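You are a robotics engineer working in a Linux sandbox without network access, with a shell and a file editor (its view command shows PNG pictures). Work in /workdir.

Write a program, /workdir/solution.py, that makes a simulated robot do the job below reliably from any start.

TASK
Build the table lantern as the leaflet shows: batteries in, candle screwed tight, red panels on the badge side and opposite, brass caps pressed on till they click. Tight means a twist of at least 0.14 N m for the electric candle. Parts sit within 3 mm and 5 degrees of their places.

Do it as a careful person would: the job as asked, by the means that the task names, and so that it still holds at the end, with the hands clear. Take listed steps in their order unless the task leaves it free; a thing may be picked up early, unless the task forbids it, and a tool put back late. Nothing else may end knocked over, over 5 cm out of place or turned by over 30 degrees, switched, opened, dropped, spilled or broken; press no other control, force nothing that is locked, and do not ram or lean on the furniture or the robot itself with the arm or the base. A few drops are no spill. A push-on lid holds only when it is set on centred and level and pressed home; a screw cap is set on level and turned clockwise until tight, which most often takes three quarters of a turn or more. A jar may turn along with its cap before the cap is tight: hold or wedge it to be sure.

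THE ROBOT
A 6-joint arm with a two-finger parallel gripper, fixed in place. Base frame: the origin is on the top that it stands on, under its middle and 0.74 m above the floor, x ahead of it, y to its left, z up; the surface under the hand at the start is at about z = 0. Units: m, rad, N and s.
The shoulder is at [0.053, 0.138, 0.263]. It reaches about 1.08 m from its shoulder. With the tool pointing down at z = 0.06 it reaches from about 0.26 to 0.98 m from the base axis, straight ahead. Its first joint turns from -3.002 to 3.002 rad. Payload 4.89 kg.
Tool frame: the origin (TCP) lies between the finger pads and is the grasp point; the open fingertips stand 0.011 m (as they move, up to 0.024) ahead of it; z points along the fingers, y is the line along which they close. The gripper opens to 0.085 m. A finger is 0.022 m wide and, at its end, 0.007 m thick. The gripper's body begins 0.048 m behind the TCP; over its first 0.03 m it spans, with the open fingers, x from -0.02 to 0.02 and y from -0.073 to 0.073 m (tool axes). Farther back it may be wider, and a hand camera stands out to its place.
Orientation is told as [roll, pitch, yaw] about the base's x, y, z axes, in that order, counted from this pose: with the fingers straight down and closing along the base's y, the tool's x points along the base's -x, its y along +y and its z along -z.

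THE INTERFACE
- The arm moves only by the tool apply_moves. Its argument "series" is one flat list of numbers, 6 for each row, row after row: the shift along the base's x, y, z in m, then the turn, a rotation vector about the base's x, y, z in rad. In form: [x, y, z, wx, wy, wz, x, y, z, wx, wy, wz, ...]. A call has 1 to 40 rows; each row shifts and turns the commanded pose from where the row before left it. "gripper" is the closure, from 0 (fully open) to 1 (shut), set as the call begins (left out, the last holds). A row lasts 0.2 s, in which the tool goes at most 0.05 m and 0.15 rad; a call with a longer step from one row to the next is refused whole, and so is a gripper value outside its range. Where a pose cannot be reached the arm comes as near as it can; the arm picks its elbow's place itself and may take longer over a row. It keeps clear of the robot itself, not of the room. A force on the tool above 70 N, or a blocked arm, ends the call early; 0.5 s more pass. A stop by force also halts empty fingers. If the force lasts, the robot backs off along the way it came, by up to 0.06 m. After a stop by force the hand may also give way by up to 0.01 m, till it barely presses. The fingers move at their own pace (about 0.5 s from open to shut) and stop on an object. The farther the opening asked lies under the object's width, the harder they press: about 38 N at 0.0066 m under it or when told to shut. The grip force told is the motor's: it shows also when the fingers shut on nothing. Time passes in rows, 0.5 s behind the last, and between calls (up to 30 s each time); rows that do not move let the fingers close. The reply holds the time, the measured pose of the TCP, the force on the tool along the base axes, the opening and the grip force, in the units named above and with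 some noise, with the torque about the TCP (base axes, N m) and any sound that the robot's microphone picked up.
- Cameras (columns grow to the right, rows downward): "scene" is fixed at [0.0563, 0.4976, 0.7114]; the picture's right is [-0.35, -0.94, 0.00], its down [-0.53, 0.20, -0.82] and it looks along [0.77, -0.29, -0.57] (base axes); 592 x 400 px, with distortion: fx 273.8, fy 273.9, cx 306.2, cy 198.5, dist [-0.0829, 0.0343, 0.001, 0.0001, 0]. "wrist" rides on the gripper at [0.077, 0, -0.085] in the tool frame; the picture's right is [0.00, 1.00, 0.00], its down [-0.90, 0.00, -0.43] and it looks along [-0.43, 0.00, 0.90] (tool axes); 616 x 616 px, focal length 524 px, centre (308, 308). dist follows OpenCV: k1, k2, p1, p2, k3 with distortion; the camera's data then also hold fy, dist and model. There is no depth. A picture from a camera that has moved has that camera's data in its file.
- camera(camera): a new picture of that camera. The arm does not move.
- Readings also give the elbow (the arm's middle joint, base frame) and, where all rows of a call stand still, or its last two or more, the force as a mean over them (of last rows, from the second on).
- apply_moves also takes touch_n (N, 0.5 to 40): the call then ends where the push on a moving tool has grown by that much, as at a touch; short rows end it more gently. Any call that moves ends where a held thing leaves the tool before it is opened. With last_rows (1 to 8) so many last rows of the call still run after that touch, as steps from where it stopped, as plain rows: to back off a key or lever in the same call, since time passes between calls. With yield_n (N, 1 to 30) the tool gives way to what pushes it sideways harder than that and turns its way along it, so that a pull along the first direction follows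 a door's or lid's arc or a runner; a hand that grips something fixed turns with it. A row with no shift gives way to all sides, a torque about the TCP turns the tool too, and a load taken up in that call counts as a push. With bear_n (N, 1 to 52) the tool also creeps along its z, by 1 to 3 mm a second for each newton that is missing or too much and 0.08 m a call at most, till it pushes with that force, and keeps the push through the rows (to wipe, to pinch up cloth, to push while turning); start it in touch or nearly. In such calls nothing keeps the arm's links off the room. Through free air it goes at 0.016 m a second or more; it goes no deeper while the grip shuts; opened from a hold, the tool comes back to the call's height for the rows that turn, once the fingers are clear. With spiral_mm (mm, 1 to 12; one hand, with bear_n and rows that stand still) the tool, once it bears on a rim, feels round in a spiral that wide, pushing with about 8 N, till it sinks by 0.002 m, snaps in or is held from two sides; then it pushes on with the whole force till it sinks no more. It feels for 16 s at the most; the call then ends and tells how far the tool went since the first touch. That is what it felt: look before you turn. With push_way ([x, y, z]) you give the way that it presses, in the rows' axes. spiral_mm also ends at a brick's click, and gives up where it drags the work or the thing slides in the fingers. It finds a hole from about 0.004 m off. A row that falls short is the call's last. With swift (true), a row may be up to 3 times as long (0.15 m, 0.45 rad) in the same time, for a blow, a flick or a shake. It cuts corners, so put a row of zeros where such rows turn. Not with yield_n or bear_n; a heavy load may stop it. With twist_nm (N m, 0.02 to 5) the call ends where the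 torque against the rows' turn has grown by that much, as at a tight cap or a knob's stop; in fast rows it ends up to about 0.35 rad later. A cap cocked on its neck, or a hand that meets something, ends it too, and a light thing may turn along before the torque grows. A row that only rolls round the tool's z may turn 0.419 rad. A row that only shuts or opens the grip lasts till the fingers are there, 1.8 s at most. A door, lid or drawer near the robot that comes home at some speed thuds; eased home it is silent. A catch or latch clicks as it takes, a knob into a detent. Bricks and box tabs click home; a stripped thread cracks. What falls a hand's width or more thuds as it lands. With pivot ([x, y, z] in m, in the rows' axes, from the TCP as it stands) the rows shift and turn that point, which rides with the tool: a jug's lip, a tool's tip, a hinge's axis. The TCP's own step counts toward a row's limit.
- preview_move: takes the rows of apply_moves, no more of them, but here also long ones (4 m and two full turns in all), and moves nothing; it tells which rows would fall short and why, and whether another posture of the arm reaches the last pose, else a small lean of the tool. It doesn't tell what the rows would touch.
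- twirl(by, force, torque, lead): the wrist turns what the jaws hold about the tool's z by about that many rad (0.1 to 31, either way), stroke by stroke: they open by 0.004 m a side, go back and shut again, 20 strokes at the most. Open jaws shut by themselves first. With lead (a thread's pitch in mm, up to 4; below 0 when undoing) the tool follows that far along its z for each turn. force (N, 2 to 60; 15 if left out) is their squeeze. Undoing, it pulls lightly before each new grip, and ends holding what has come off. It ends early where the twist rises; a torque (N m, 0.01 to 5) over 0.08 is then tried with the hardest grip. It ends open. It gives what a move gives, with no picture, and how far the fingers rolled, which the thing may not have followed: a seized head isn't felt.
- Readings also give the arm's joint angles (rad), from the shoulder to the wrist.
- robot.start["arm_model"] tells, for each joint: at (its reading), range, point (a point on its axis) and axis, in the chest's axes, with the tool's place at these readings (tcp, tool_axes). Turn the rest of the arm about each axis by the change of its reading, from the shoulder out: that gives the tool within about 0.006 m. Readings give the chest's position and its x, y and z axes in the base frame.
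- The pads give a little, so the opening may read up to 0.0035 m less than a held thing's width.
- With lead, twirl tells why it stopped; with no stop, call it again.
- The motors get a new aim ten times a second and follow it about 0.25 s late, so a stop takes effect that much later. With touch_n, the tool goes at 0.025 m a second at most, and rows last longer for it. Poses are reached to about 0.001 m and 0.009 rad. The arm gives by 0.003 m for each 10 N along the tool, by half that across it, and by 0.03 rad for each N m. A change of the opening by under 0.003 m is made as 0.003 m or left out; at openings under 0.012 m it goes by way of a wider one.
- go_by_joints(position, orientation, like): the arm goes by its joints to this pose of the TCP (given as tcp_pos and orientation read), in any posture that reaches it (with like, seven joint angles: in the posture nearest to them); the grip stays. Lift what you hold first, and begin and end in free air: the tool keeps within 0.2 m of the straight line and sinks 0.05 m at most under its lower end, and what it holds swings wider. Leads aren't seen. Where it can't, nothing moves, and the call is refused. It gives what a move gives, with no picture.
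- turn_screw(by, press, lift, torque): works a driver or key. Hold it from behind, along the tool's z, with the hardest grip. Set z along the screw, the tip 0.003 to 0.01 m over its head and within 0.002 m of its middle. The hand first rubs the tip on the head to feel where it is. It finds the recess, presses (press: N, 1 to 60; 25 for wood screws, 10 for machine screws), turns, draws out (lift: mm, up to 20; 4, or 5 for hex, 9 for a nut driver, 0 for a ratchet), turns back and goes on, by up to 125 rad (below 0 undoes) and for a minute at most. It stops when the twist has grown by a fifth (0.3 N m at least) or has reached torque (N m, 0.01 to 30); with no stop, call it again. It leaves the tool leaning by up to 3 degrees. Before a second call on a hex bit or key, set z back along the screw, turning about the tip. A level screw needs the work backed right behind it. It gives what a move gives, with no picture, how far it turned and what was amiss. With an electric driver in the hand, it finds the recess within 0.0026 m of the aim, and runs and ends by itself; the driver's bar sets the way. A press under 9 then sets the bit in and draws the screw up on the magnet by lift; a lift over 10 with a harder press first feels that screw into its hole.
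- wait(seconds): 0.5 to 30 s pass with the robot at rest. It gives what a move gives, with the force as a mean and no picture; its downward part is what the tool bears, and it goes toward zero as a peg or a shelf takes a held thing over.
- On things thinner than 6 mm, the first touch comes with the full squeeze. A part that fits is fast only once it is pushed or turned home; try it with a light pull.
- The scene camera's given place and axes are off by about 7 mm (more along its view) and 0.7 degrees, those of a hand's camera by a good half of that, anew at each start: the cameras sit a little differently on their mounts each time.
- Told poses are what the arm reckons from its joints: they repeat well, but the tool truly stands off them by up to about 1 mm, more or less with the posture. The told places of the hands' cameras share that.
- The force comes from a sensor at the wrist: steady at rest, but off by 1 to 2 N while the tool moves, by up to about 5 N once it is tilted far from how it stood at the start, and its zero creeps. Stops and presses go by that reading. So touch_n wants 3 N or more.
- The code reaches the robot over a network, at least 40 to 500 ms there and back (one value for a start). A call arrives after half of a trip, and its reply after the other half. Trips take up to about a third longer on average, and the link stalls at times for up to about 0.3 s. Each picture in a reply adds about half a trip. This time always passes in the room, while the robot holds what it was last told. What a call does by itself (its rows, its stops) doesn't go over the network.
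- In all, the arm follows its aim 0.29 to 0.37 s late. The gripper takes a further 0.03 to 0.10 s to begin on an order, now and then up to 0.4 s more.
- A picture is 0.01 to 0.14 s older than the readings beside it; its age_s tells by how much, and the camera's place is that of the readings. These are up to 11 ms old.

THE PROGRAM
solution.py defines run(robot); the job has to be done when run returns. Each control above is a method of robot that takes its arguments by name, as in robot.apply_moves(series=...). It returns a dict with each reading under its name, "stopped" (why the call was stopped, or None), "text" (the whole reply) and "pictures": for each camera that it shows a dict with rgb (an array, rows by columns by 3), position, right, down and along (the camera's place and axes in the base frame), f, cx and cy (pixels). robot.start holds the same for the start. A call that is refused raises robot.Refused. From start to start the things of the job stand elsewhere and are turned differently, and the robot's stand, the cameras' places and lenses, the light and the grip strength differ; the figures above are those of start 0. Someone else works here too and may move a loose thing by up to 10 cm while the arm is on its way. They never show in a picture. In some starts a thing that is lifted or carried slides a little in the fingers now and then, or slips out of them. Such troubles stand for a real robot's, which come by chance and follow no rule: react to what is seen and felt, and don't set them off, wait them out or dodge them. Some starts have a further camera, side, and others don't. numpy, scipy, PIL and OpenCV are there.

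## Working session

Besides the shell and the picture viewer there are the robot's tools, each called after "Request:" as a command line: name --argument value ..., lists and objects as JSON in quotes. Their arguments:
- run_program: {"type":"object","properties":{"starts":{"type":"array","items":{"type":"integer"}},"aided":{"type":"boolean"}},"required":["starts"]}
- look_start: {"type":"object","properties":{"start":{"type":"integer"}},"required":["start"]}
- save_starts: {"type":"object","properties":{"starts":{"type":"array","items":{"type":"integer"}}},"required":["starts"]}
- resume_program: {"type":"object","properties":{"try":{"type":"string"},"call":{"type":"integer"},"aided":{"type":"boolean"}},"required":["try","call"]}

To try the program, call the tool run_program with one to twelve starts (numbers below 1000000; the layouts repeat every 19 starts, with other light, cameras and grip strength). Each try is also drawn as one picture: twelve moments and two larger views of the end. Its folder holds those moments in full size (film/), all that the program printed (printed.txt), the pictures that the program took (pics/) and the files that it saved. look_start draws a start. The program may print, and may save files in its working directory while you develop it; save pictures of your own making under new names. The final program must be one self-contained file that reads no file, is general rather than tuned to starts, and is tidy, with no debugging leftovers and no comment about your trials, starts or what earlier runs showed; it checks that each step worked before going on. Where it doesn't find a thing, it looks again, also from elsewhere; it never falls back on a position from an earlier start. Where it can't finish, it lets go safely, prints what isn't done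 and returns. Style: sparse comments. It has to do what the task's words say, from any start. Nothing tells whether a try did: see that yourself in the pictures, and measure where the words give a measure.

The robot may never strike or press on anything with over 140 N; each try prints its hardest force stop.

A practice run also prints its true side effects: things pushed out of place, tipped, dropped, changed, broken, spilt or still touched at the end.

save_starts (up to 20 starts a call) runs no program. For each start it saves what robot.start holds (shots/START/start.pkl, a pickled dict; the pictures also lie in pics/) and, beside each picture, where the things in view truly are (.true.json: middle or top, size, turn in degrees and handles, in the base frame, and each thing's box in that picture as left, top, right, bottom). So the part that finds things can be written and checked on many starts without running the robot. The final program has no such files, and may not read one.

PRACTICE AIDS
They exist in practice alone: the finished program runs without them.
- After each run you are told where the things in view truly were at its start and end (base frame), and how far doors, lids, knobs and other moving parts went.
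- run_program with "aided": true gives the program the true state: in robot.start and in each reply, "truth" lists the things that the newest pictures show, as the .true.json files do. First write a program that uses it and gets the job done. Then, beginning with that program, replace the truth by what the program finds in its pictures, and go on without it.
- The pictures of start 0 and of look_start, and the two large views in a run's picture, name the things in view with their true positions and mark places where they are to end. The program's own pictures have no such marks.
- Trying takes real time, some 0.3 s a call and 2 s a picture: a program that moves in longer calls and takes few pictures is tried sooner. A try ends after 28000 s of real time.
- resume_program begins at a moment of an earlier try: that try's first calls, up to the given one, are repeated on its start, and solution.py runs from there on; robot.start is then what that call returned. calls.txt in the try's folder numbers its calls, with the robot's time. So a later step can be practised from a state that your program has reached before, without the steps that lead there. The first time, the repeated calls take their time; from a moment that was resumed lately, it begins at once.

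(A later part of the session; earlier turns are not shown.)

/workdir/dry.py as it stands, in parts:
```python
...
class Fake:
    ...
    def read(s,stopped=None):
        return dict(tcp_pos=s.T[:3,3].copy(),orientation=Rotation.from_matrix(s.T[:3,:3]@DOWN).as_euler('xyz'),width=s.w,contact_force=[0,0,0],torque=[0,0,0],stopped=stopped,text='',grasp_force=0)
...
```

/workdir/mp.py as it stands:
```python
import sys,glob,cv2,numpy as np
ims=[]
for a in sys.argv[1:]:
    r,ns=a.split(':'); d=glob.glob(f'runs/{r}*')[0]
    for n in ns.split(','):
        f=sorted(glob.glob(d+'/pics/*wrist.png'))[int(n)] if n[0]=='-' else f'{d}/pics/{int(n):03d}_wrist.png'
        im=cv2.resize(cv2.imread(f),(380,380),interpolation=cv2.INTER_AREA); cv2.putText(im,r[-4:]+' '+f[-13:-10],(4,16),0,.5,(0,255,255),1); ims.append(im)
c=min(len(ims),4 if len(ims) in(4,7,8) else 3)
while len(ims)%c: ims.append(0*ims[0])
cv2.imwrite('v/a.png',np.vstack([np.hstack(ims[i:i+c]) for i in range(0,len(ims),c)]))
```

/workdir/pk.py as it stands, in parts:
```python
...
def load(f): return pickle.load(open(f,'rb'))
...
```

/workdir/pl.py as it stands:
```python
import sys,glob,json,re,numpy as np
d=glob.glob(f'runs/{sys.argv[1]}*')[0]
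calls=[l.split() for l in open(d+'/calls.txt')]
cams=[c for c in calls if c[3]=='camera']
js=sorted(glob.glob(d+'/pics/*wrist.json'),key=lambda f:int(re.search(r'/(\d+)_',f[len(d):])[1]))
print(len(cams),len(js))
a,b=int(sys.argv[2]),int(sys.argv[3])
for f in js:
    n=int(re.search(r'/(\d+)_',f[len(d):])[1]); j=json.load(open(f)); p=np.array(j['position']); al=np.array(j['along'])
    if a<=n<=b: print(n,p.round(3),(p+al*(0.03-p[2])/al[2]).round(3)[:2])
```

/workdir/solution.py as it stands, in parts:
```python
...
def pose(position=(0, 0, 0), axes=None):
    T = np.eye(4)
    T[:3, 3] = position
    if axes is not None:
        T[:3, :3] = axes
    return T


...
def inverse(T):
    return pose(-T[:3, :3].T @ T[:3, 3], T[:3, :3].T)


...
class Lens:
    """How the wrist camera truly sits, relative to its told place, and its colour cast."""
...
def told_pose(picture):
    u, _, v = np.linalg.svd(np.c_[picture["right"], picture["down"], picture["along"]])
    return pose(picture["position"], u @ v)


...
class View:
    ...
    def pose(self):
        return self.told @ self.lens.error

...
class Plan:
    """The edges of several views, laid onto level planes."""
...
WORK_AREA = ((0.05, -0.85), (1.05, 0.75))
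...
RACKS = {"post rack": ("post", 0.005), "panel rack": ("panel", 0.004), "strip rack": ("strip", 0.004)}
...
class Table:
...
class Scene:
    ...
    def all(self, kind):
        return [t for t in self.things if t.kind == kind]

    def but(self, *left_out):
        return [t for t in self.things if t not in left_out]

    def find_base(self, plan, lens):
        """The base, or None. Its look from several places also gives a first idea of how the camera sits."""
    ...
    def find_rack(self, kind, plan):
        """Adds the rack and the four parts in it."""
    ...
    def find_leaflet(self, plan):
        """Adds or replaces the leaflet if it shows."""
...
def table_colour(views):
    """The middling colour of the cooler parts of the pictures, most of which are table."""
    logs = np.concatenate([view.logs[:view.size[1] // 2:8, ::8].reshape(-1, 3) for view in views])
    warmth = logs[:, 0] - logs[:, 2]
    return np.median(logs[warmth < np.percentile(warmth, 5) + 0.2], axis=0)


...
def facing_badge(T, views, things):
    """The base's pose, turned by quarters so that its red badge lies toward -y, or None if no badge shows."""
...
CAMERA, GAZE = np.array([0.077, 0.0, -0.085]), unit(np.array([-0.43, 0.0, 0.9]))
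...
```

```bash
cd /workdir && python3 pl.py 057_start1011 0 200 | tr '\n' ';' | sed 's/  */ /g'; cat src/d_scene.py
```

```text
484 485;0 [0.508 0.174 0.425] [0.697 0.173];3 [0.411 0.107 0.526] [0.414 0.108];6 [0.296 0.282 0.526] [0.298 0.282];9 [0.439 0.379 0.511] [0.553 0.493];11 [0.536 0.244 0.51 ] [0.683 0.319];14 [0.59 0.084 0.511] [0.749 0.111];17 [ 0.59 -0.083 0.511] [ 0.748 -0.109];19 [ 0.538 -0.242 0.51 ] [ 0.681 -0.317];22 [ 0.439 -0.378 0.51 ] [ 0.554 -0.494];24 [ 0.296 -0.28 0.526] [ 0.299 -0.283];27 [ 0.411 -0.107 0.526] [ 0.415 -0.107];30 [ 0.719 -0.302 0.289] [ 0.831 -0.353];33 [ 0.833 -0.463 0.289] [ 0.822 -0.34 ];36 [ 0.916 -0.284 0.288] [ 0.815 -0.355];38 [ 0.813 -0.236 0.289] [ 0.824 -0.358];42 [ 0.714 -0.323 0.21 ] [ 0.799 -0.323];46 [0.391 0.158 0.526] [0.393 0.159];49 [0.251 0.314 0.526] [0.253 0.315];52 [0.378 0.432 0.511] [0.473 0.562];54 [0.496 0.312 0.511] [0.627 0.407];57 [0.57 0.162 0.511] [0.724 0.212];59 [ 0.596 -0.004 0.511] [ 0.756 -0.004];62 [ 0.568 -0.168 0.511] [ 0.721 -0.219];64 [ 0.491 -0.317 0.511] [ 0.622 -0.414];67 [ 0.336 -0.243 0.526] [ 0.337 -0.245];69 [ 0.423 -0.053 0.527] [ 0.425 -0.054];72 [ 0.716 -0.265 0.288] [ 0.829 -0.309];74 [ 0.836 -0.421 0.287] [ 0.82 -0.299];77 [ 0.911 -0.238 0.287] [ 0.814 -0.314];79 [ 0.806 -0.194 0.288] [ 0.824 -0.316];83 [ 0.774 -0.27 0.21 ] [ 0.859 -0.27 ];88 [ 0.59 -0.259 0.266] [ 0.672 -0.182];90 [ 0.7 -0.087 0.267] [ 0.666 -0.196];93 [ 0.807 -0.037 0.267] [ 0.785 -0.148];95 [ 0.687 -0.175 0.268] [ 0.794 -0.137];97 [ 0.456 -0.332 0.268] [ 0.568 -0.339];100 [ 0.606 -0.435 0.268] [ 0.557 -0.333];102 [ 0.762 -0.359 0.252] [ 0.7 -0.275];104 [ 0.595 -0.286 0.252] [ 0.7 -0.274];107 [ 0.738 -0.232 0.252] [ 0.84 -0.204];109 [ 0.915 -0.279 0.252] [ 0.84 -0.206];111 [ 0.657 -0.347 0.252] [ 0.597 -0.258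];114 [ 0.494 -0.267 0.252] [ 0.599 -0.258];116 [ 0.62 -0.161 0.252] [ 0.72 -0.127];118 [ 0.8 -0.197 0.252] [ 0.719 -0.127];122 [0.423 0.054 0.527] [0.426 0.053];124 [0.335 0.243 0.526] [0.336 0.245];126 [0.49 0.319 0.511] [0.621 0.415];128 [0.568 0.17 0.511] [0.72 0.22];130 [0.595 0.004 0.511] [0.757 0.005];133 [ 0.57 -0.162 0.511] [ 0.724 -0.211];135 [ 0.496 -0.312 0.511] [ 0.628 -0.406];137 [ 0.378 -0.43 0.511] [ 0.474 -0.561];139 [ 0.252 -0.313 0.527] [ 0.253 -0.315];141 [ 0.391 -0.158 0.526] [ 0.392 -0.16 ];144 [ 0.716 -0.265 0.288] [ 0.829 -0.31 ];146 [ 0.838 -0.42 0.287] [ 0.819 -0.299];148 [ 0.912 -0.237 0.288] [ 0.815 -0.313];150 [ 0.806 -0.195 0.288] [ 0.823 -0.317];154 [ 0.774 -0.269 0.21 ] [ 0.859 -0.27 ];159 [ 0.59 -0.26 0.266] [ 0.672 -0.183];161 [ 0.699 -0.087 0.267] [ 0.666 -0.195];163 [ 0.807 -0.037 0.268] [ 0.786 -0.149];165 [ 0.687 -0.175 0.268] [ 0.795 -0.137];167 [ 0.456 -0.332 0.268] [ 0.568 -0.34 ];170 [ 0.607 -0.434 0.268] [ 0.556 -0.333];172 [ 0.763 -0.36 0.252] [ 0.699 -0.275];174 [ 0.595 -0.287 0.252] [ 0.7 -0.274];176 [ 0.738 -0.233 0.252] [ 0.84 -0.205];179 [ 0.914 -0.28 0.252] [ 0.839 -0.206];181 [ 0.658 -0.347 0.252] [ 0.597 -0.259];183 [ 0.493 -0.267 0.252] [ 0.599 -0.259];185 [ 0.62 -0.162 0.252] [ 0.719 -0.127];187 [ 0.8 -0.197 0.252] [ 0.719 -0.128];191 [0.41 0.108 0.527] [0.413 0.108];193 [0.295 0.281 0.527] [0.296 0.284];195 [0.438 0.378 0.511] [0.552 0.493];197 [0.537 0.243 0.511] [0.68 0.317];199 [0.588 0.084 0.512] [0.746 0.112];

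# ---------------------------------------------------------------- finding things

WORK_AREA = ((0.05, -0.85), (1.05, 0.75))
# kind of rack: what it holds and how high that stands off the table
RACKS = {"post rack": ("post", 0.005), "panel rack": ("panel", 0.004), "strip rack": ("strip", 0.004)}
RACK_LEAN = {"panel": 0.14, "strip": 0.24}


def bare(t):
    return (np.ptp(t, axis=-1) < 0.17) & (np.abs(t[..., 1]) < 0.6)


def brassy(t):
    return t[..., 1] - t[..., 2] > 0.75


def green(t):
    return (t[..., 1] - t[..., 0] > 0.16) & (t[..., 1] - t[..., 2] > 0.03)


def creamy(t):
    return (t[..., 1] > 0.35) & (t[..., 0] - t[..., 2] > 0.08) & (t[..., 0] - t[..., 2] < 0.6)


def reddish(t):
    return t[..., 0] - t[..., 1] > 0.85


def bluish(t):
    return t[..., 2] - t[..., 0] > 0.2


def walnut(t):
    return (t[..., 0] - t[..., 1] > np.maximum(t[..., 1] - t[..., 2] + 0.04, 0.24)) & (t[..., 1] < 0.1) & ~reddish(t)


def tipped(quarters, height):
    return pose((0, 0, height * MM), rot(EY * quarters * PI / 2))


# the ways in which a part can be put down and gripped again, the upright one first
RESTS = {
    "battery": [pose(), tipped(1, 7.1)],
    "candle": [pose(), tipped(1, 24)],
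    "cap": [pose(), tipped(1, 9)],
    "post": [pose()] + [tipped(1, 9) @ turned(EZ, k * PI / 2) for k in range(4)],
    "strip": [pose()],
    "panel": [pose()],
    "frame": [pose(), tipped(0.7, 65), tipped(0.7, 65) @ turned(EZ, PI / 2)],
}
# the colour that gives a round thing away, and how far up its axis it lies
CUES = {"battery": [(green, 0.017)], "cap": [(brassy, 0.009)], "candle": [(brassy, 0.08), (creamy, 0.035)]}

GLYPH = (".#..........", ".##########.", ".....####...", "....#######.", ".##########.", "..#.#######.",
         "..####..###.", "..#########.", ".##########.", ".#..#######.", ".#..#######.")


def least_score(kind):
    """The share of a thing's edges that have to show. Fewer will do where its colour gives it away."""
    return 0.41 if kind in CUES else 0.48


def marking(cue, xs, ys, zs, shows):
    """A colour, a grid of a part's points given in mm, and weights that count for or against the colour there."""
    points = np.array(list(itertools.product(xs, ys, zs)), float)
    coloured = np.array([shows(*point) for point in points])
    return cue, points * MM, np.where(coloured, 1 / coloured.sum(), -1 / np.sum(~coloured))


def in_disc(x, _, z):
    row, column = int((76 - z) // 4), int((x + 24) // 4)
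    return np.hypot(x, z - 56) < 35 and not (0 <= row < 11 and 0 <= column < 12 and GLYPH[row][column] == "#")


def in_lattice(x, _, z):
    return abs(x) < 44 and 7.5 < z < 26 and abs(z - 26 + 18.5 * abs(x % 22 - 11) / 11) > 3


# for each kind, the markings of each of its sorts; a search starts from the first marking
MARKINGS = {
    "panel": [[marking(reddish, range(-38, 39, 4), [-1], range(18, 95, 4), in_disc)],
              [marking(bluish, range(-48, 49, 8), [-1], range(4, 90, 8), lambda x, _, z: abs(x) < 44 and 9 < z < 66)]],
    "strip": [[marking(reddish, np.arange(-18, 19) * 2.75, [-1.5], (3, 10, 14.5, 19, 23.5, 31), in_lattice)]],
    "post": [[marking(brassy, (-7, 0, 7), (-7, 0, 7), range(163, 204, 5), lambda x, y, z: x == y == 0 and 171 < z < 194),
              marking(walnut, (-16, -5, 5, 16), (-16, -5, 5, 16), range(11, 170, 22), lambda x, y, _: np.hypot(x, y) < 9)]],
    "frame": [[marking(walnut, range(-80, 81, 20), range(-80, 81, 20), [6],
                       lambda x, y, _: max(abs(x), abs(y)) == 60 or (y == 0 and abs(x) < 60))]],
}


def breed_poses(shape, markings, views, masks, table):
    """Poses of any attitude that suit a part's colours and edges, bred from random ones. The best come first."""
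    chance, seeds = np.random.default_rng(len(views)), []
    maps = [[np.float32(cue(view.tints) & mask) for cue, _, _ in markings] for view, mask in zip(views, masks)]
    for view, (first, *_) in zip(views, maps):
        _, labels, stats, _ = cv2.connectedComponentsWithStats(np.uint8(first))
        pixels = np.argwhere(first * stats[labels, cv2.CC_STAT_AREA] > 20)
        if len(pixels):
            odds = stats[labels[tuple(pixels.T)], cv2.CC_STAT_AREA] ** -0.7
            seeds += [view.hit(pixel[::-1], table.z + 0.25 * chance.uniform() ** 3)
                      for pixel in chance.choice(pixels, 800, p=odds / odds.sum())]
    seeds = np.repeat([spot for spot in seeds if table.inset(spot) > -0.06], 6, axis=0)
    if not len(seeds):
        return []
    anchors, edges = markings[0][1][markings[0][2] > 0], shape.edges[::len(shape.edges) // 70]

    def merit(axes, origins, blurred):
        total = 0
        for view, images in zip(views, blurred):
            C = view.pose
            A, o = np.float32(C[:3, :3].T @ axes), np.float32((origins - C[:3, 3]) @ C[:3, :3])[..., None]

            def project(points):
                local = (A.reshape(-1, 3) @ np.float32(points.T)).reshape(len(A), 3, -1) + o
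                scale = np.float32(view.focal) / np.maximum(local[:, 2], 0.01)
                return np.dstack([local[:, k] * scale + np.float32(view.middle[k]) for k in (0, 1)])

            colour = sum(sample(image, project(points)) @ weights for image, (_, points, weights) in zip(images, markings))
            at = project(edges[:, 0])
            u, v = np.moveaxis(project(edges[:, 0] + 0.002 * edges[:, 1]) - at, -1, 0)
            a, b = np.moveaxis(sample(view.field, at), -1, 0)
            inside = np.all(np.abs(at - view.middle) < view.size / 2, axis=-1)
            total = total + colour + np.mean(inside * (a * (v * v - u * u) - 2 * b * u * v) / (u * u + v * v + 0.1), axis=1)
        return total

    axes = Rotation.from_quat(chance.normal(size=(len(seeds), 4))).as_matrix()
    origins = seeds - np.einsum("nij,nj->ni", axes, chance.choice(anchors, len(seeds)))
    for count, size in ((400, 1), (200, 0.6), (80, 0.35), (40, 0.2), (20, 0.1)):
        blurred = [[cv2.GaussianBlur(image, (0, 0), 7 * size) * mask for image in row] for row, mask in zip(maps, masks)]
        scores = np.concatenate([merit(axes[k:k + 5000], origins[k:k + 5000], blurred) for k in range(0, len(axes), 5000)])
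        axes, origins, scores = (a[np.argsort(-scores)[:count]] for a in (axes, origins, scores))
        for _ in range(int(2000 / np.sqrt(count))):
            step = size * chance.normal(size=(2, len(axes), 3)) * chance.uniform(size=(2, len(axes), 3))
            new_axes = axes @ Rotation.from_rotvec(0.4 * step[0]).as_matrix()
            new_origins = origins + 0.015 * step[1] + np.einsum("nij,nj->ni", axes - new_axes, chance.choice(anchors, len(axes)))
            new_scores = merit(new_axes, new_origins, blurred)
            won = new_scores > scores
            axes[won], origins[won], scores[won] = new_axes[won], new_origins[won], new_scores[won]
    return [pose(origins[k], axes[k]) for k in np.argsort(-scores)]


def lookalikes(kind, T):
    """The poses that are easily taken for this one."""
    if kind == "post":
        return [T @ turned(EZ, k * PI / 6) for k in range(12)]
    if kind == "frame":
        middle, turns = pose(0.006 * EZ), [turned(EX, a) @ turned(EZ, b) for a in (0, PI) for b in (0, PI / 2)]
    else:
        middle = pose(np.mean(SHAPES[kind].bounds, axis=0))
        turns = [turned(EY, a) for a in np.arange(0, 6, PI / 2 if kind == "panel" else PI)]
    return [T @ middle @ turn @ inverse(middle) for turn in turns]


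def colour_match(markings, T, views, things):
    """Near 1 where the part's colours show just where they should."""
    def share(cue, points):
        found = cue(tint_at(carry(T, points), views, things))
        return found.sum() / (len(found) + 1)
    return np.mean([share(cue, points[weights > 0]) - share(cue, points[weights < 0]) for cue, points, weights in markings])


class Table:
    def __init__(self):
        self.z, self.outline = 0.0, None

    def grid(self, step):
        x, y = np.meshgrid(*(np.arange(low, high, step) for low, high in zip(*WORK_AREA)))
        return np.dstack([x, y, 0 * x + self.z])

    def find_outline(self, views, things):
        """Takes the table for the rectangle round the things and the bare patches that border on them."""
        grid, votes = self.grid(0.01), 0
        points = grid.reshape(-1, 3)
        for view in views:
            votes = votes + view.sees(points, things) * np.where(bare(sample(view.tints, view.project(points))), 1, -1)
        clear = cv2.erode((votes > 0).reshape(grid.shape[:2]).astype(np.uint8), None)
        patches = cv2.connectedComponents(clear)[1].ravel()
        taken = np.concatenate([carry(t.pose, t.shape.cloud) for t in things if t.kind != "leaflet"])
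        bordering = patches[(patches > 0) & (cdist(points, taken[::10]).min(1) < 0.05)]
        top = np.r_[taken, points[np.isin(patches, bordering)]]
        self.outline = cv2.boxPoints(cv2.minAreaRect(top[:, :2].astype(np.float32)))

    def spots(self, inset):
        return np.array([spot for spot in self.grid(0.02).reshape(-1, 3) if self.inset(spot) > inset])

    def inset(self, point):
        return cv2.pointPolygonTest(self.outline, (float(point[0]), float(point[1])), True)


class Scene:
    def __init__(self, things, table):
        self.things, self.table = list(things), table

    @property
    def z(self):
        return self.table.z

    def all(self, kind):
        return [t for t in self.things if t.kind == kind]

    def but(self, *left_out):
        return [t for t in self.things if t not in left_out]

    def find_base(self, plan, lens):
        """The base, or None. Its look from several places also gives a first idea of how the camera sits."""
        shape, fits = SHAPES["base"], []
        places = [T for z in np.arange(-0.04, 0.061, 0.02) for T in plan.matches(shape, level(0, 0, z), PI / 2, 2)]
        for T, a in itertools.product(places, (0, PI / 2)):
            lens.error = np.eye(4)
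            found = fit(shape, T @ turned(EZ, a), plan.views, (0.01, 0.01, 0.02, 0, 0, 0.1), reach=0.01, lens=lens)
            fits.append((found.score * (found.count > 150), found.pose, lens.error))
        score, T, lens.error = max(fits, key=lambda f: f[0])
        log('base', desc(T), score, 'next', max(f[0] for f in fits if apart(f[1], T)[0] > 0.08))  # DEV
        return Thing("base", T) if score > 0.7 else None

    def find_rack(self, kind, plan):
        """Adds the rack and the four parts in it."""
        shape, (part, foot) = SHAPES[kind], RACKS[kind]
        pattern = slab(*(shape.bounds[1] - shape.bounds[0]) / MM, 5, False)
        top = (foot + SHAPES[part].bounds[1][2]) / MM
        for x in RACK_SLOTS / MM:
            if part == "post":
                pattern.patch((x, 0, top - 23), 9 * EX, 9 * EY)
            for off in {"post": (), "panel": (-5, 5), "strip": (-2, 2)}[part]:
                pattern.line((x + off, -53, top), (x + off, 53, top), EZ)
        best, choice = 0.0, None
        for T in plan.matches(pattern, level(0, 0, self.z), PI, 6):
            views = showing(plan.views, T[:3, 3], shape.radius)
            found = fit(shape, T, views, ON_TABLE, self.things + rack_load(kind, T), reach=0.008)
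            rack, load = Thing(kind, found.pose), rack_load(kind, found.pose)
            fits = [fit_racked(t, views, self.things + [rack] + [o for o in load if o is not t]) for t in load]
            score = min(found.score, np.mean([f.score for f in fits]))
            if score > best and self.room_for(rack):
                best, choice = score, (rack, load, fits)
        if best > 0.33:
            rack, load, fits = choice
            for thing, found in zip(load, fits):
                thing.pose = found.pose
            self.things += [rack] + load

    def empty_slots(self, kind):
        """Parts of this kind as they would stand in the free slots of their rack."""
        return [part for rack in self.all(kind + " rack") for part in rack_load(rack.kind, rack.pose)
                if all(apart(part.pose, t.pose)[0] > 0.01 for t in self.all(kind))]

    def room_for(self, thing):
        if thing.astray:
            return all(np.linalg.norm(o.centre - thing.centre) > 0.03 for o in self.all(thing.kind))
        spokes = carry(thing.pose, thing.shape.cloud) - thing.centre
        points = np.concatenate([thing.centre + share * spokes for share in (0, 0.35, 0.7, 1)])
        return all(o.shape.distance(carry(inverse(o.pose), points)).min() + o.shape.berth > -0.004
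                   and np.linalg.norm(o.centre - thing.centre) > 0.01 for o in self.but(thing))

    def find_flat(self, kind, plan):
        """Places where the pictures show a flat-sided thing of this kind stand on the table, the best first."""
        shape, fits = SHAPES[kind], []
        for T in plan.matches(shape, level(0, 0, self.z), PI, 5):
            views = showing(plan.views, T[:3, 3], shape.radius)
            if kind == "frame":
                T = max((T, T @ turned(EZ, PI / 2)), key=lambda P: fit(FRAME_HANDLE, P, views, ON_TABLE).score)
            fits.append(fit(shape, T, views, ON_TABLE, self.things, reach=0.005))
        return sorted((f for f in fits if f.count > 40), key=lambda f: -f.support)

    def find_astray(self, kind, views):
        """Places where the pictures show a fallen flat-sided part, however it lies, the best first."""
        shape, masks, fits = SHAPES[kind], [], []
        for view in views:
            mask = np.pad(np.ones(view.size[::-1] - 2, np.uint8), 1)
            for thing in self.all(kind):
                pixels = view.project(carry(thing.pose, thing.shape.cloud))
                if np.abs(pixels).max() < 5000:
                    cv2.fillConvexPoly(mask, cv2.convexHull(np.int32(pixels)), 0)
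            masks.append(mask > 0)
        for markings in MARKINGS[kind]:
            guesses = []
            for T in breed_poses(shape, markings, views, masks, self.table):
                if len(guesses) < 3 and not any(near(T, P, 0.005, 0.1) for P in guesses):
                    guesses.append(T)
            for T in [P for guess in guesses for P in lookalikes(kind, guess)]:
                found = fit(shape, T, views, ANY_WAY, self.things)
                match = colour_match(markings, found.pose, views, self.things)
                found.match = match  # DEV
                if found.support > 2.5 and match > 0.28:
                    fits.append((found.score + match, found))
        return [found for _, found in sorted(fits, key=lambda pair: -pair[0])]

    def find_leaflet(self, plan):
        """Adds or replaces the leaflet if it shows."""
        shape, others, fits = SHAPES["leaflet"], self.but(*self.all("leaflet")), []
        for T in plan.matches(shape, level(0, 0, self.z), 2 * PI, 16):
            found = fit(shape, T, plan.views, (0.02, 0.02, 0.005, 0, 0, 0.2), others, reach=0.02)
            ahead = found.pose[0, 3] > 0.25
            if ahead and found.count > 120 and found.score > 0.25 and is_paper(found.pose, plan.views):
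                fits.append(found)
        log('leaflet', [(desc(f.pose), round(f.score, 2), f.count) for f in sorted(fits, key=lambda f: -f.score)[:3]])  # DEV
        if fits:
            T = max(fits, key=lambda f: f.score ** 2 * f.count).pose
            self.things = others + [Thing("leaflet", level(*T[:2, 3], self.z, heading(T[:3, 0])))]

    def surfaces(self, view, pixel, height):
        """Where a pixel's ray is at this height over the table, and over any low top that it meets."""
        yield view.hit(pixel, self.z + height)
        for thing in self.things:
            if thing.kind in (*RACKS, "base", "holder"):
                spot = view.hit(pixel, self.z + thing.shape.boxes[0][1][2] + height)
                if thing.shape.distance(carry(inverse(thing.pose), [spot - (height + 0.001) * EZ]))[0] < 0:
                    yield spot

    def colour_spots(self, kind, views):
        """Each patch of a round thing's colour: its place, and a pose of the thing with the patch at the origin."""
        for (cue, along), rest in itertools.product(CUES[kind], RESTS[kind]):
            anchor, spots = carry(rest, along * EZ), []
            least, most = (0.035, 0.075) if cue is creamy else (0.004, 0.03)
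            for view in views:
                _, _, stats, middles = cv2.connectedComponentsWithStats(cue(view.tints).astype(np.uint8))
                for area, pixel in zip(stats[1:, cv2.CC_STAT_AREA], middles[1:]):
                    for spot in self.surfaces(view, pixel, anchor[2]) if area > 12 else ():
                        size = np.sqrt(area) * np.linalg.norm(spot - view.pose[:3, 3]) / view.focal
                        if (least < size < most and spot[0] > 0.1 and np.hypot(*spot[:2]) < 1.1
                                and all(np.linalg.norm(spot - s) > 0.005 for s in spots)
                                and view.sees(spot[None], self.things)[0]):
                            spots.append(spot)
                            yield spot, pose(-anchor) @ rest

    def find_round(self, kind, views):
        """Places where the pictures show a round thing of this kind, the best first."""
        shape, fits = SHAPES[kind], []
        for spot, rest in self.colour_spots(kind, views):
            best = showing(views, spot, 0)[:4]
            yaws = [0] if rest[2, 2] > 0.9 else np.arange(0, 2 * PI, min(PI / 8, 0.012 / shape.radius))
            for T in likeliest(shape, [level(*spot, yaw) @ rest for yaw in yaws], best, self.things, 0.006, 0.0015)[:3]:
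                fits.append(fit(shape, T, best, ON_TABLE, self.things, reach=0.1 * shape.radius))
        return sorted((f for f in fits if f.count > 25), key=lambda f: -f.score)

    def add_found(self, kind, fits, wanted, astray=False):
        added = []
        for found in fits:
            thing = Thing(kind, found.pose)
            thing.astray = astray
            if found.score > least_score(kind) and len(self.all(kind)) < wanted and self.room_for(thing):
                self.things.append(thing)
                added.append(thing)
        return added


def rack_load(kind, T):
    part, foot = RACKS[kind]
    return [Thing(part, T @ level(x, 0, foot, PI / 2)) for x in RACK_SLOTS]


def fit_racked(thing, views, others):
    """How a part stands in the slot in whose middle it was put."""
    if thing.kind == "post":
        turns, spread = [turned(EZ, k * PI / 2) for k in range(4)], (0.001, 0.001, 0.0005, 0.008, 0.008, 0.02)
    else:
        turns = [turned(EX, a) for a in np.linspace(-1, 1, 25) * RACK_LEAN[thing.kind]]
        spread = (0.002, 0.001, 0.0005, 0.02, 0.002, 0.01)
    T = likeliest(thing.shape, [thing.pose @ turn for turn in turns], views, others, 0.001, 0.001)[0]
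    return fit(thing.shape, T, views, spread, others, T, 0.003 if thing.kind == "post" else 0.002)


def showing(views, point, radius):
    """The views that have this ball in their field, the nearest first."""
    def depth(view):
        return np.linalg.norm(point - view.pose[:3, 3])

    def inside(view):
        if not radius:
            return view.sees(point[None])[0]
        return np.all(np.abs(view.project(point) - view.middle) < view.size / 2 + radius * view.focal / depth(view))
    return sorted(filter(inside, views), key=depth)


def table_colour(views):
    """The middling colour of the cooler parts of the pictures, most of which are table."""
    logs = np.concatenate([view.logs[:view.size[1] // 2:8, ::8].reshape(-1, 3) for view in views])
    warmth = logs[:, 0] - logs[:, 2]
    return np.median(logs[warmth < np.percentile(warmth, 5) + 0.2], axis=0)


def is_paper(T, views):
    across, up = np.meshgrid(np.linspace(-0.2, 0.2, 12), np.linspace(0.03, 0.97, 8))
    t = tint_at(carry(T, np.c_[across.ravel(), 0.149 * up.ravel(), 0.005 + 0.259 * up.ravel()]), views, ())
    return len(t) > 30 and np.mean((t[:, 1] > -0.65) & (np.abs(t[:, 0] - t[:, 2] - 0.47) < 0.28)) > 0.5


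def is_red(T, views, things):
    """Whether a panel's print is red rather than blue, or None if too little of it shows."""
    x, z = (grid.ravel() for grid in np.meshgrid(np.linspace(-0.04, 0.04, 9), np.linspace(0.02, 0.095, 9)))
    tints = [np.zeros((0, 3))]
    for view in views:
        facing = unit(carry(inverse(T), view.pose[:3, 3]))[1]
        if abs(facing) > 0.2:
            tints.append(tint_at(carry(T, np.c_[x, 0 * x + 0.004 * np.sign(facing), z]), [view], things))
    t = np.concatenate(tints)
    share = np.mean(t[:, 0] - t[:, 1] > 0.7) - np.mean(t[:, 0] - t[:, 2] < -0.1) if len(t) > 25 else 0.0
    return bool(share > 0) if abs(share) > 0.08 else None


def facing_badge(T, views, things):
    """The base's pose, turned by quarters so that its red badge lies toward -y, or None if no badge shows."""
    badge = np.c_[np.linspace(-0.012, 0.012, 9), np.full(9, -0.0772), np.full(9, 0.029)]

    def glow(P):
        t = tint_at(carry(P, badge), views, [*things, Thing("base", P)])
        return np.percentile(2 * t[:, 0] - 1.5 * t[:, 1], 75) if len(t) else -np.inf
    best = max((T @ turned(EZ, k * PI / 2) for k in range(4)), key=glow)
    return best if glow(best) > 0.6 else None


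def grooved(T, face, views, things):
    """1 where the views show a dark groove along this face of a post, -1 where they show none, else 0."""
    line = np.linspace(0.04, 0.165, 16)[:, None] * EZ + 0.009 * face
    lanes, darkness = [carry(T, line + off * np.cross(EZ, face)) for off in (-0.006, 0, 0.006)], []
    for view in views:
        seen = view.sees(lanes[0], things) & view.sees(lanes[2], things)
        if seen.sum() > 3 and unit(carry(inverse(T), view.pose[:3, 3]) - 0.12 * EZ) @ face > 0.2:
            left, middle, right = (sample(view.logs, view.project(lane[seen]))[:, 0] for lane in lanes)
            darkness.append(np.median(np.minimum(left, right) - middle))
    return np.sign(max(darkness, default=0.25) - 0.25)


def facing_grooves(T, views, things, both):
    """A post's pose, turned by quarters to suit its grooves, or None if in doubt or if not both show as asked."""
    seen = np.array([grooved(T, face, views, things) for face in (EX, EY, -EX, -EY)])
    turns = [k for k in range(4) if np.all(seen * np.roll((1, 1, -1, -1), k) >= 0)]
    return T @ turned(EZ, turns[0] * PI / 2) if len(turns) == 1 and np.sum(seen > 0) > both else None
```

```bash
cd /workdir && python3 mp.py 057_start1011:38,77,79,52,64,62
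```

```text
(no output)
```

View /workdir/v/a.png

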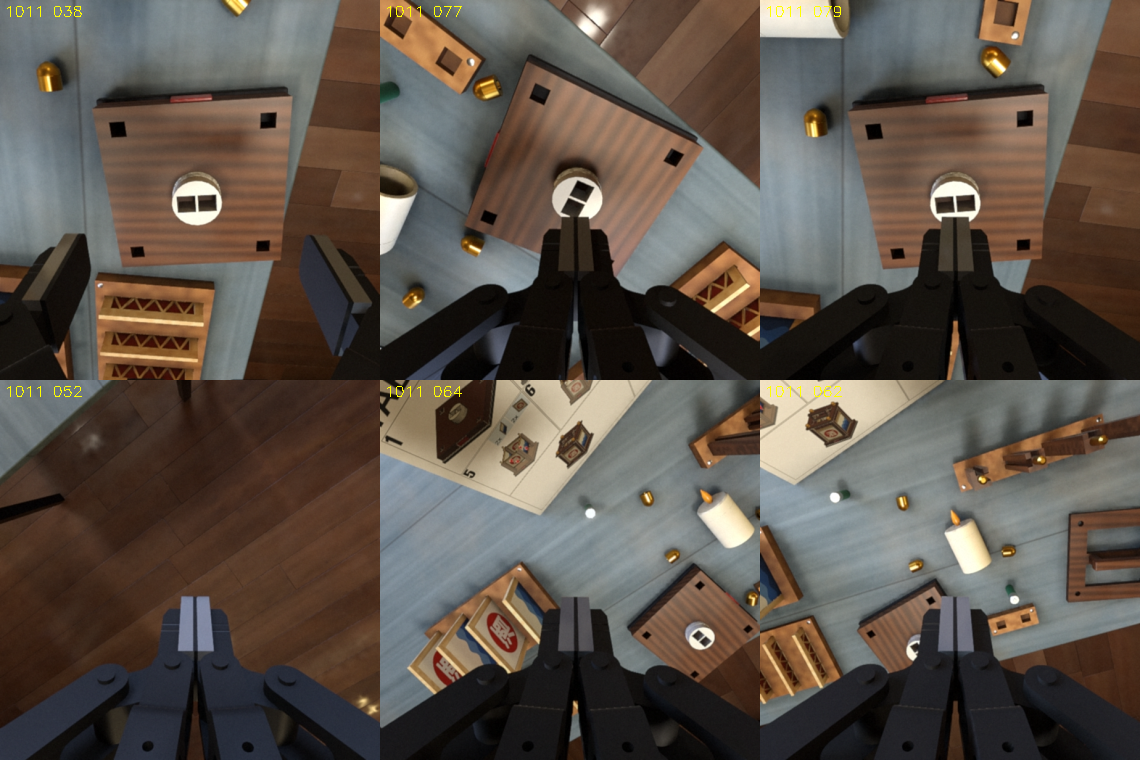

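```bash
cd /workdir && cat src/c_vision.py
```

```text
# ---------------------------------------------------------------- vision

CHANCE = 0.3
ON_TABLE, ANY_WAY = (0.01, 0.01, 0, 0, 0, 0.2), (0.004, 0.004, 0.004, 0.05, 0.05, 0.05)


class Lens:
    """How the wrist camera truly sits, relative to its told place, and its colour cast."""

    def __init__(self):
        self.error = np.eye(4)
        self.cast = np.zeros(3, np.float32)


def told_pose(picture):
    u, _, v = np.linalg.svd(np.c_[picture["right"], picture["down"], picture["along"]])
    return pose(picture["position"], u @ v)


def gradients(image):
    return [cv2.Sobel(image, cv2.CV_32F, *order, scale=1 / 8) for order in ((1, 0), (0, 1))]


def edge_field(image, blur, floor):
    """Edge directions as doubled angles, with a length near 1 on any clear edge."""
    gx, gy = gradients(cv2.GaussianBlur(np.log(image + np.float32(15)), (0, 0), blur))
    xx, yy, xy = (gx * gx).sum(2), (gy * gy).sum(2), (gx * gy).sum(2)
    return np.dstack([xx - yy, 2 * xy]) / (xx + yy + floor ** 2)[..., None]


def sample(image, pixels):
    grid = np.asarray(pixels, np.float32)
    flat = grid.reshape(grid.shape[0], -1, 2)
    found = cv2.remap(image, flat, None, cv2.INTER_LINEAR, borderMode=cv2.BORDER_REPLICATE)
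    return found.reshape(grid.shape[:-1] + image.shape[2:])


class View:
    def __init__(self, picture, lens, tool, width, load=()):
        self.rgb = np.ascontiguousarray(picture["rgb"], np.uint8)
        self.told, self.lens, self.tool, self.load = told_pose(picture), lens, tool, load
        self.hand = hand_shape(round(width / MM))
        self.focal = picture["f"]
        self.middle = np.array([picture["cx"], picture["cy"]]) - 0.5
        self.size = np.array(self.rgb.shape[1::-1])

    @property
    def pose(self):
        return self.told @ self.lens.error

    def smooth(self):
        return cv2.GaussianBlur(self.rgb.astype(np.float32), (0, 0), 0.7)

    def slopes(self):
        return gradients(self.smooth)

    def field(self):
        return edge_field(self.rgb, 1.5, 0.04)

    def logs(self):
        return np.log(cv2.GaussianBlur(self.smooth, (0, 0), 0.8) + 6)

    @property
    def tints(self):
        """Log colours with the table's own colour taken out."""
        return self.logs - self.lens.cast

    def project(self, points):
        local = carry(inverse(self.pose), points)
        return local[..., :2] / np.maximum(local[..., 2:], 1e-3) * self.focal + self.middle

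    def hit(self, pixel, z):
        T = self.pose
        ray = T[:3, :3] @ np.r_[(pixel - self.middle) / self.focal, 1]
        return T[:3, 3] + ray * (z - T[2, 3]) / min(ray[2], -1e-3)

    def sees(self, points, things=()):
        eye, pixels = self.pose[:3, 3], self.project(points)
        seen = np.all((pixels > 3) & (pixels < self.size - 4), axis=1)
        if seen.any():
            back, rest = inverse(self.tool), points[seen]
            behind_hand = self.hand.hides(carry(back, eye), carry(back, rest), 0.0012)
            seen[seen] = ~behind_hand & ~covered(eye, rest, [*things, *self.load])
        return seen

    def without_load(self):
        bare = copy.copy(self)
        bare.load = ()
        return bare


def covered(eye, points, things):
    hidden = np.zeros(len(points), bool)
    middle = points.mean(0)
    sight, spread = middle - eye, np.linalg.norm(points - middle, axis=1).max()
    for thing in things:
        off = thing.centre - eye
        if np.linalg.norm(off - sight * np.clip(off @ sight / (sight @ sight), 0, 1)) < spread + thing.shape.radius:
            back = inverse(thing.pose)
            hidden |= thing.shape.hides(carry(back, eye), carry(back, points), 0.001)
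    return hidden


def visible_edges(shape, T, view, things):
    """Edge points in the room, their pixels and their normals in the picture."""
    eye = carry(inverse(T), view.pose[:3, 3])
    points, tangents, facing = shape.outline(eye)
    keep = facing & ~shape.hides(eye, points, -0.0003)
    points, tangents = carry(T, points[keep]), tangents[keep] @ T[:3, :3].T
    keep = view.sees(points, things)
    points, tangents = points[keep], tangents[keep]
    pixels = view.project(points)
    along = unit(view.project(points + 1e-4 * tangents) - pixels)
    return points, pixels, along[:, ::-1] * (1, -1)


def likeness(shape, T, views, things, shifts):
    """A quick, tolerant measure of how well the pictures show the shape at each shift."""
    total, count = np.zeros(len(shifts)), 10
    for view in views:
        points, _, n = visible_edges(shape, T, view, things)
        if len(points):
            field = sample(view.field, view.project(points + shifts[:, None]))
            total += np.sum(field * np.c_[n[:, 0] ** 2 - n[:, 1] ** 2, 2 * n[:, 0] * n[:, 1]], axis=(1, 2))
            count += len(points)
    return total / count


def likeliest(shape, poses, views, things, span=0.0, step=0.002, axes=(EX, EY)):
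    """The poses, each shifted to suit the pictures, the best first."""
    marks = np.arange(-round(span / step), round(span / step) + 1) * step
    shifts = np.array(list(itertools.product(marks, repeat=len(axes)))) @ np.array(axes)
    scores = [likeness(shape, T, views, things, shifts) for T in poses]
    return [shifted(poses[k], shifts[scores[k].argmax()]) for k in np.argsort([-s.max() for s in scores])]


def tint_at(points, views, things):
    """The tints of all these points, from every view that shows them."""
    return np.concatenate([sample(v.tints, v.project(points))[v.sees(points, things)] for v in views])


def nearby_edges(view, pixels, normals, reach):
    """Offsets and weights of the picture's edges along each normal."""
    steps = np.arange(-reach - 1, reach + 2)
    line = pixels[:, None] + normals[:, None] * steps[:, None]
    gx, gy = (sample(g, line) for g in view.slopes)
    nx, ny = normals[:, 0, None, None], normals[:, 1, None, None]
    across, along = np.linalg.norm(gx * nx + gy * ny, axis=2), np.linalg.norm(gx * ny - gy * nx, axis=2)
    a, b, c = across[:, :-2], across[:, 1:-1], across[:, 2:]
    contrast = b / (sample(view.smooth, line)[:, 1:-1].mean(2) + 30)
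    peak = (b >= a) & (b > c) & (b > 1.6 * along[:, 1:-1]) & (contrast > 0.025)
    offsets = steps[1:-1] + np.where(peak, 0.5 * (a - c) / np.minimum(a - 2 * b + c, -1e-6), 0)
    return offsets, peak * contrast ** 2 / (contrast ** 2 + 0.06 ** 2)


class Fit:
    """A pose, the share of its edge points that the pictures bear out, and how far that is beyond chance."""

    def __init__(self, place, score, count):
        self.pose, self.score, self.count = place, score, count
        self.support = (score - CHANCE) * np.sqrt(count)


def fit(shape, T, views, spread, things=(), pivot=None, reach=0.004, lens=None):
    """Moves the shape until its edges lie on the pictures' edges.

    spread is the expected error along and about the axes of the pivot pose.
    With a lens, the camera's mounting error is solved for as well.
    """
    if pivot is None:
        pivot = pose(carry(T, np.mean(shape.bounds, axis=0)))
    spread = np.r_[spread, [0.005] * 3 + [0.01] * 3] if lens else np.array(spread, float)
    moved = np.zeros(len(spread))
    for share in (1, 0.6, 0.35, 0.2, 0, 0):
        rows, offsets, weights, scales = [], [], [], []
        for view in views:
            points, pixels, normals = visible_edges(shape, T, view, things)
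            if not len(points):
                continue
            C = view.pose
            local = carry(inverse(C), points)
            pull = np.c_[normals, -np.sum(normals * local[:, :2], axis=1) / local[:, 2]] * view.focal / local[:, 2:]
            pull = pull @ C[:3, :3].T
            frames = [(pivot, 1), (C, -1)] if lens else [(pivot, 1)]
            rows.append(np.hstack([s * np.c_[pull @ F[:3, :3], np.cross(points - F[:3, 3], pull) @ F[:3, :3]]
                                   for F, s in frames]) * spread)
            span = int(np.clip(share * reach * view.focal / np.median(local[:, 2]), 2, 30))
            for found, store in zip(nearby_edges(view, pixels, normals, span), (offsets, weights)):
                store.append(np.pad(found, ((0, 0), (0, 61 - found.shape[1]))))
            scales.append(np.full(len(points), span))
        if sum(map(len, rows)) < 8:
            return Fit(T, 0.0, 0)
        J, offsets, weights, scales = map(np.concatenate, (rows, offsets, weights, scales))
        best = np.argsort(-weights, axis=1)[:, :5]
        offsets, weights = (np.take_along_axis(a, best, 1) for a in (offsets, weights))
        step, index = np.zeros(len(spread)), np.arange(len(J))
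        for narrowing in (0.7, 0.6, 0.5, 0.4, 0.35, 0.35):
            width = scales * narrowing
            belief = weights * np.exp(-0.5 * ((offsets - (J @ step)[:, None]) / width[:, None]) ** 2)
            chosen = belief.argmax(1)
            w = belief[index, chosen] / (1 + width)
            step = np.linalg.solve((J.T * w) @ J + np.eye(len(step)), (J.T * w) @ offsets[index, chosen] - moved)
        moved += step
        step = step * spread
        after = pivot @ pose(step[:3], rot(step[3:6]))
        T, pivot = after @ inverse(pivot) @ T, after
        if lens:
            lens.error = lens.error @ pose(step[6:9], rot(step[9:]))
    return Fit(T, float(np.mean(np.max(weights * np.exp(-0.5 * (offsets / 1.1) ** 2), axis=1))), len(J))


class Plan:
    """The edges of several views, laid onto level planes."""
    CELL = 0.002

    def __init__(self, views, low, high):
        self.views, self.low = views, np.array(low)
        self.size = [fft.next_fast_len(int(n), True) for n in (np.array(high) - low)[::-1] / self.CELL]
        self.layers = {}

    def layer(self, z):
        key = round(z / MM)
        if key not in self.layers:
            total, count = 0, 0.5
            for view in self.views:
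                C = inverse(view.pose)
                K = np.array([[view.focal, 0, view.middle[0]], [0, view.focal, view.middle[1]], [0, 0, 1]])
                H = K @ np.c_[C[:3, :2] * self.CELL, carry(C, (*self.low, z))]
                flat = cv2.warpPerspective(view.smooth, H, self.size[::-1], borderMode=cv2.BORDER_REPLICATE,
                                           flags=cv2.INTER_LINEAR | cv2.WARP_INVERSE_MAP)
                y, x = np.mgrid[2:self.size[0]:4, 2:self.size[1]:4]
                spots = np.c_[self.low + np.c_[x.ravel(), y.ravel()] * self.CELL, np.full(x.size, z)]
                seen = cv2.erode(view.sees(spots).reshape(x.shape).astype(np.float32), None)
                seen = cv2.resize(seen, self.size[::-1])[..., None]
                total, count = total + seen * edge_field(flat, 0.9, 0.06), count + seen
            self.layers[key] = fft.rfft2(total / count, axes=(0, 1))
        return self.layers[key]

    def matches(self, shape, rest, turn, count):
        """The likeliest places of a shape that rests in this way, turned by up to that much."""
        eye = carry(inverse(rest), 9 * EZ)
        points, tangents, facing = shape.outline(eye)
        facing &= ~shape.hides(eye, points, -0.0003)
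        points, tangents = carry(rest, points), tangents @ rest[:3, :3].T
        keep = facing & (np.abs(tangents[:, 2]) < 0.1)
        points, angles = points[keep], np.arctan2(tangents[keep, 1], tangents[keep, 0]) + PI / 2
        heights = np.round(points[:, 2], 3)
        levels = [z for z in np.unique(heights) if np.mean(heights == z) > 0.12]
        best, best_yaw = np.full(self.size, -9.0), np.zeros(self.size)
        for yaw in np.arange(0, turn, max(0.005 / shape.radius, 0.035)):
            cells = np.round(points @ rot(EZ * yaw).T / self.CELL).astype(int)
            votes = np.c_[np.cos(2 * (angles + yaw)), np.sin(2 * (angles + yaw))]
            spectrum = 0
            for z in levels:
                pattern, at = np.zeros((*self.size, 2), np.float32), heights == z
                np.add.at(pattern, (-cells[at, 1] % self.size[0], -cells[at, 0] % self.size[1]), votes[at])
                product = fft.rfft2(pattern, axes=(0, 1)) * self.layer(z)
                spectrum = spectrum + product[..., 0] + product[..., 1]
            score = fft.irfft2(spectrum, self.size) / len(points)
            best_yaw[score > best] = yaw
            best = np.maximum(best, score)
        found = []
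        for _ in range(count):
            y, x = np.unravel_index(best.argmax(), best.shape)
            found.append(level(*(self.low + np.array([x, y]) * self.CELL), 0, best_yaw[y, x]) @ rest)
            cv2.circle(best, (int(x), int(y)), int(0.25 * shape.radius / self.CELL), -9.0, -1)
        return found
```

```bash
cd /workdir && cp solution.py fin_056.py && cat > t63.py <<'E'
import json,glob,sys
from fin_056 import *
def V(run,n,lens,w):
    d=glob.glob(f'runs/{run}*')[0]; j=json.load(open(f'{d}/pics/{n:03d}_wrist.json')); j['rgb']=cv2.imread(f'{d}/pics/{n:03d}_wrist.png')[...,::-1]
    C=told_pose(j); M=told_pose(dict(position=CAMERA,right=[0,1,0],down=[-.9,0,-.43],along=[-.43,0,.9]))
    return View(j,lens,C@inverse(M),w)
for ns,w in (((3,6,9,11,14,17,19,22,24,27,30,33,36,38),.085),((46,49,52,54,57,59,62,64,67,69,72,74,77,79),0),((122,124,126,128,130,133,135,137,139,141,144,146,148,150),0)):
    lens=Lens(); vs=[V('057_start1011',n,lens,w) for n in ns]; lens.cast=table_colour(vs); sc=Scene((),Table())
    b=sc.find_base(Plan(vs,*WORK_AREA),lens); sc.things=[b]; sc.table.z=b.pose[2,3]; plan=Plan(vs,*WORK_AREA); sc.find_leaflet(plan)
    for k in RACKS:
        sc.find_rack(k,plan); print(k,[t.pose[:3,3].round(3) for t in sc.all(k)])
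    print(b.pose[:3,3],facing_badge(b.pose,vs,sc.but(b)) is not None)
E
python3 t63.py
```

```text
post rack [array([ 0.59 , -0.065,  0.015])]
panel rack [array([ 0.629, -0.581,  0.015])]
strip rack [array([ 0.795, -0.581,  0.015])]
[ 0.82592981 -0.35181933  0.01479635] True
post rack [array([ 0.59 , -0.066,  0.015])]
panel rack [array([ 0.63 , -0.582,  0.015])]
strip rack []
[ 0.82369437 -0.30973807  0.01519273] True
post rack [array([ 0.59 , -0.066,  0.015])]
panel rack [array([ 0.63 , -0.581,  0.015])]
strip rack []
[ 0.82354381 -0.30977468  0.01497088] True
```

```bash
cd /workdir && cat > t64.py <<'E'
import pickle,glob,re,numpy as np
for d in sorted(glob.glob('runs/05[2-5]_*')):
    L=open(d+'/log.txt').read().split('\n'); out=[]
    for i,l in enumerate(L):
        if 'PRESS battery' in l:
            j=next(k for k in range(i,len(L)) if 'pressed' in L[k]); out.append(f"{l.split()[-1]}->{L[j].split()[-1]} n{j-i-1} F{L[j-1].split()[-1] if j>i+1 else ''}")
    zs=None
    for f in sorted(glob.glob(d+'/v*.pkl'))[::-1]:
        tr=pickle.load(open(f,'rb'))['truth']; tr=tr['things'] if isinstance(tr,dict) else tr
        b=[t for t in tr if t['name']=='lantern base']; c=[t for t in tr if t['name']=='lantern battery']
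        if b and len(c)==2: zs=[round((t['centre'][2]-b[0]['centre'][2])*1e3,1) for t in c]; break
    print(d[5:],zs,out)
E
python3 t64.py
```

```text
052_start171 [33.0, 32.0] ['2.3->0.501 n5 F23.9]', '0.1->0.1 n0 F']
052_start172 [32.0, 32.0] ['0.999->0.999 n0 F', '-0.299->-0.299 n0 F']
052_start173 [32.0, 32.0] ['9.9->-0.103 n9 F]', '0.00257->0.00257 n0 F']
052_start174 [32.0, 33.0] ['1.8->0.101 n3 F11.8]', '0.000873->0.000873 n0 F']
052_start175 [32.0, 33.0] ['1.2->1.1 n2 F9.7]', '2.5->0.292 n6 F22.5]']
052_start176 [33.0, 33.0] ['0.399->0.399 n0 F', '0.4->0.4 n0 F']
053_start177 [32.0, 32.0] ['0.396->0.396 n0 F', '0.302->0.302 n0 F']
053_start178 [32.0, 32.0] ['0.2->0.2 n0 F', '0.5->0.5 n0 F']
053_start179 [33.0, 32.0] ['0.199->0.199 n0 F', '0.4->0.4 n0 F']
053_start180 [33.0, 32.0] ['0.102->0.102 n0 F', '-0.0969->-0.0969 n0 F']
053_start181 [32.0, 33.0] ['2.2->0.292 n5 F22.3]', '0.0987->0.0987 n0 F']
053_start182 [33.0, 32.0] ['0.898->0.898 n0 F', '0.2->0.2 n0 F']
054_start183 [32.0, 33.0] ['0.101->0.101 n0 F', '0.398->0.398 n0 F']
054_start184 [32.0, 33.0] ['0.0993->0.0993 n0 F', '0.701->0.701 n0 F']
054_start185 [32.0, 32.0] ['-0.00371->-0.00371 n0 F', '0.296->0.296 n0 F']
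054_start186 [33.0, 33.0] ['0.5->0.5 n0 F', '1.1->0.998 n1 F5.2]']
054_start187 [32.0, 32.0] ['-0.0993->-0.0993 n0 F', '0.0994->0.0994 n0 F']
054_start188 [32.0, 32.0] ['0.00126->0.00126 n0 F', '0.106->0.106 n0 F']
055_start189 [32.0, 33.0] ['0.501->0.501 n0 F', '0.3->0.3 n0 F']
055_start190 [33.0, 32.0] ['1.4->1.3 n2 F11.4]', '0.201->0.201 n0 F']
055_start191 [32.0, 32.0] ['0.198->0.198 n0 F', '0.194->0.194 n0 F']
055_start192 [32.0, 32.0] ['0.0938->0.0938 n0 F', '0.102->0.102 n0 F']
055_start202 [32.0, 32.0] ['-5.55e-05->-5.55e-05 n0 F', '-0.0013->-0.0013 n0 F']
055_start203 [32.0, 32.0] ['2.1->-0.00599 n4 F16.2]', '0.099->0.099 n0 F']
```

```bash
cd /workdir && sed -e 's/        if best > 0.33:/        print(round(best,2),end=" ")\n        if best > 0.33:/' fin_056.py > fin_x.py && cat > t65.py <<'E'
import json,glob,sys,re
from fin_x import *
def V(f,lens,w):
    j=json.load(open(f)); j['rgb']=cv2.imread(f[:-4]+'png')[...,::-1]
    C=told_pose(j); M=told_pose(dict(position=CAMERA,right=[0,1,0],down=[-.9,0,-.43],along=[-.43,0,.9]))
    return View(j,lens,C@inverse(M),w)
for d in sys.argv[1:]:
    lens=Lens(); vs=[V(f,lens,.085) for f in sorted(glob.glob(d+'/pics/0??_wrist.json'))[1:11]]; vs=[v for v in vs if v.told[2,3]>.505]; lens.cast=table_colour(vs); sc=Scene((),Table())
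    b=sc.find_base(Plan(vs,*WORK_AREA),lens); sc.things=[b]; sc.table.z=b.pose[2,3]; plan=Plan(vs,*WORK_AREA); sc.find_leaflet(plan)
    print(d[5:],len(vs),end=' ')
    for k in RACKS: sc.find_rack(k,plan)
    print(flush=True)
E
nproc; python3 t65.py runs/056_* runs/053_* > o1.txt & python3 t65.py runs/057_* runs/054_* > o2.txt; wait; cat o1.txt o2.txt
```

```text
2
056_start1000 10 0.63 0.58 0.74 
056_start1001 10 0.75 0.83 0.7 
056_start1002 10 0.74 0.82 0.8 
056_start1003 10 0.71 0.8 0.82 
056_start1004 10 0.74 0.83 0.86 
056_start1005 10 0.75 0.79 0.79 
053_start177 10 0.71 0.82 0.83 
053_start178 10 0.66 0.77 0.82 
053_start179 10 0.67 0.76 0.78 
053_start180 10 0.71 0.79 0.78 
053_start181 10 0.74 0.85 0.76 
053_start182 10 0.67 0.77 0.79 
057_start1006 10 0.7 0.81 0.82 
057_start1007 8 0.73 0.78 0.3 
057_start1008 10 0.75 0.84 0.8 
057_start1009 10 0.68 0.78 0.76 
057_start1010 10 0.75 0.82 0.8 
057_start1011 10 0.6 0.77 0.72 
054_start183 10 0.64 0.78 0.77 
054_start184 10 0.7 0.61 0.75 
054_start185 10 0.73 0.79 0.8 
054_start186 10 0.72 0.82 0.84 
054_start187 10 0.75 0.6 0.85 
054_start188 10 0.7 0.78 0.74 
```

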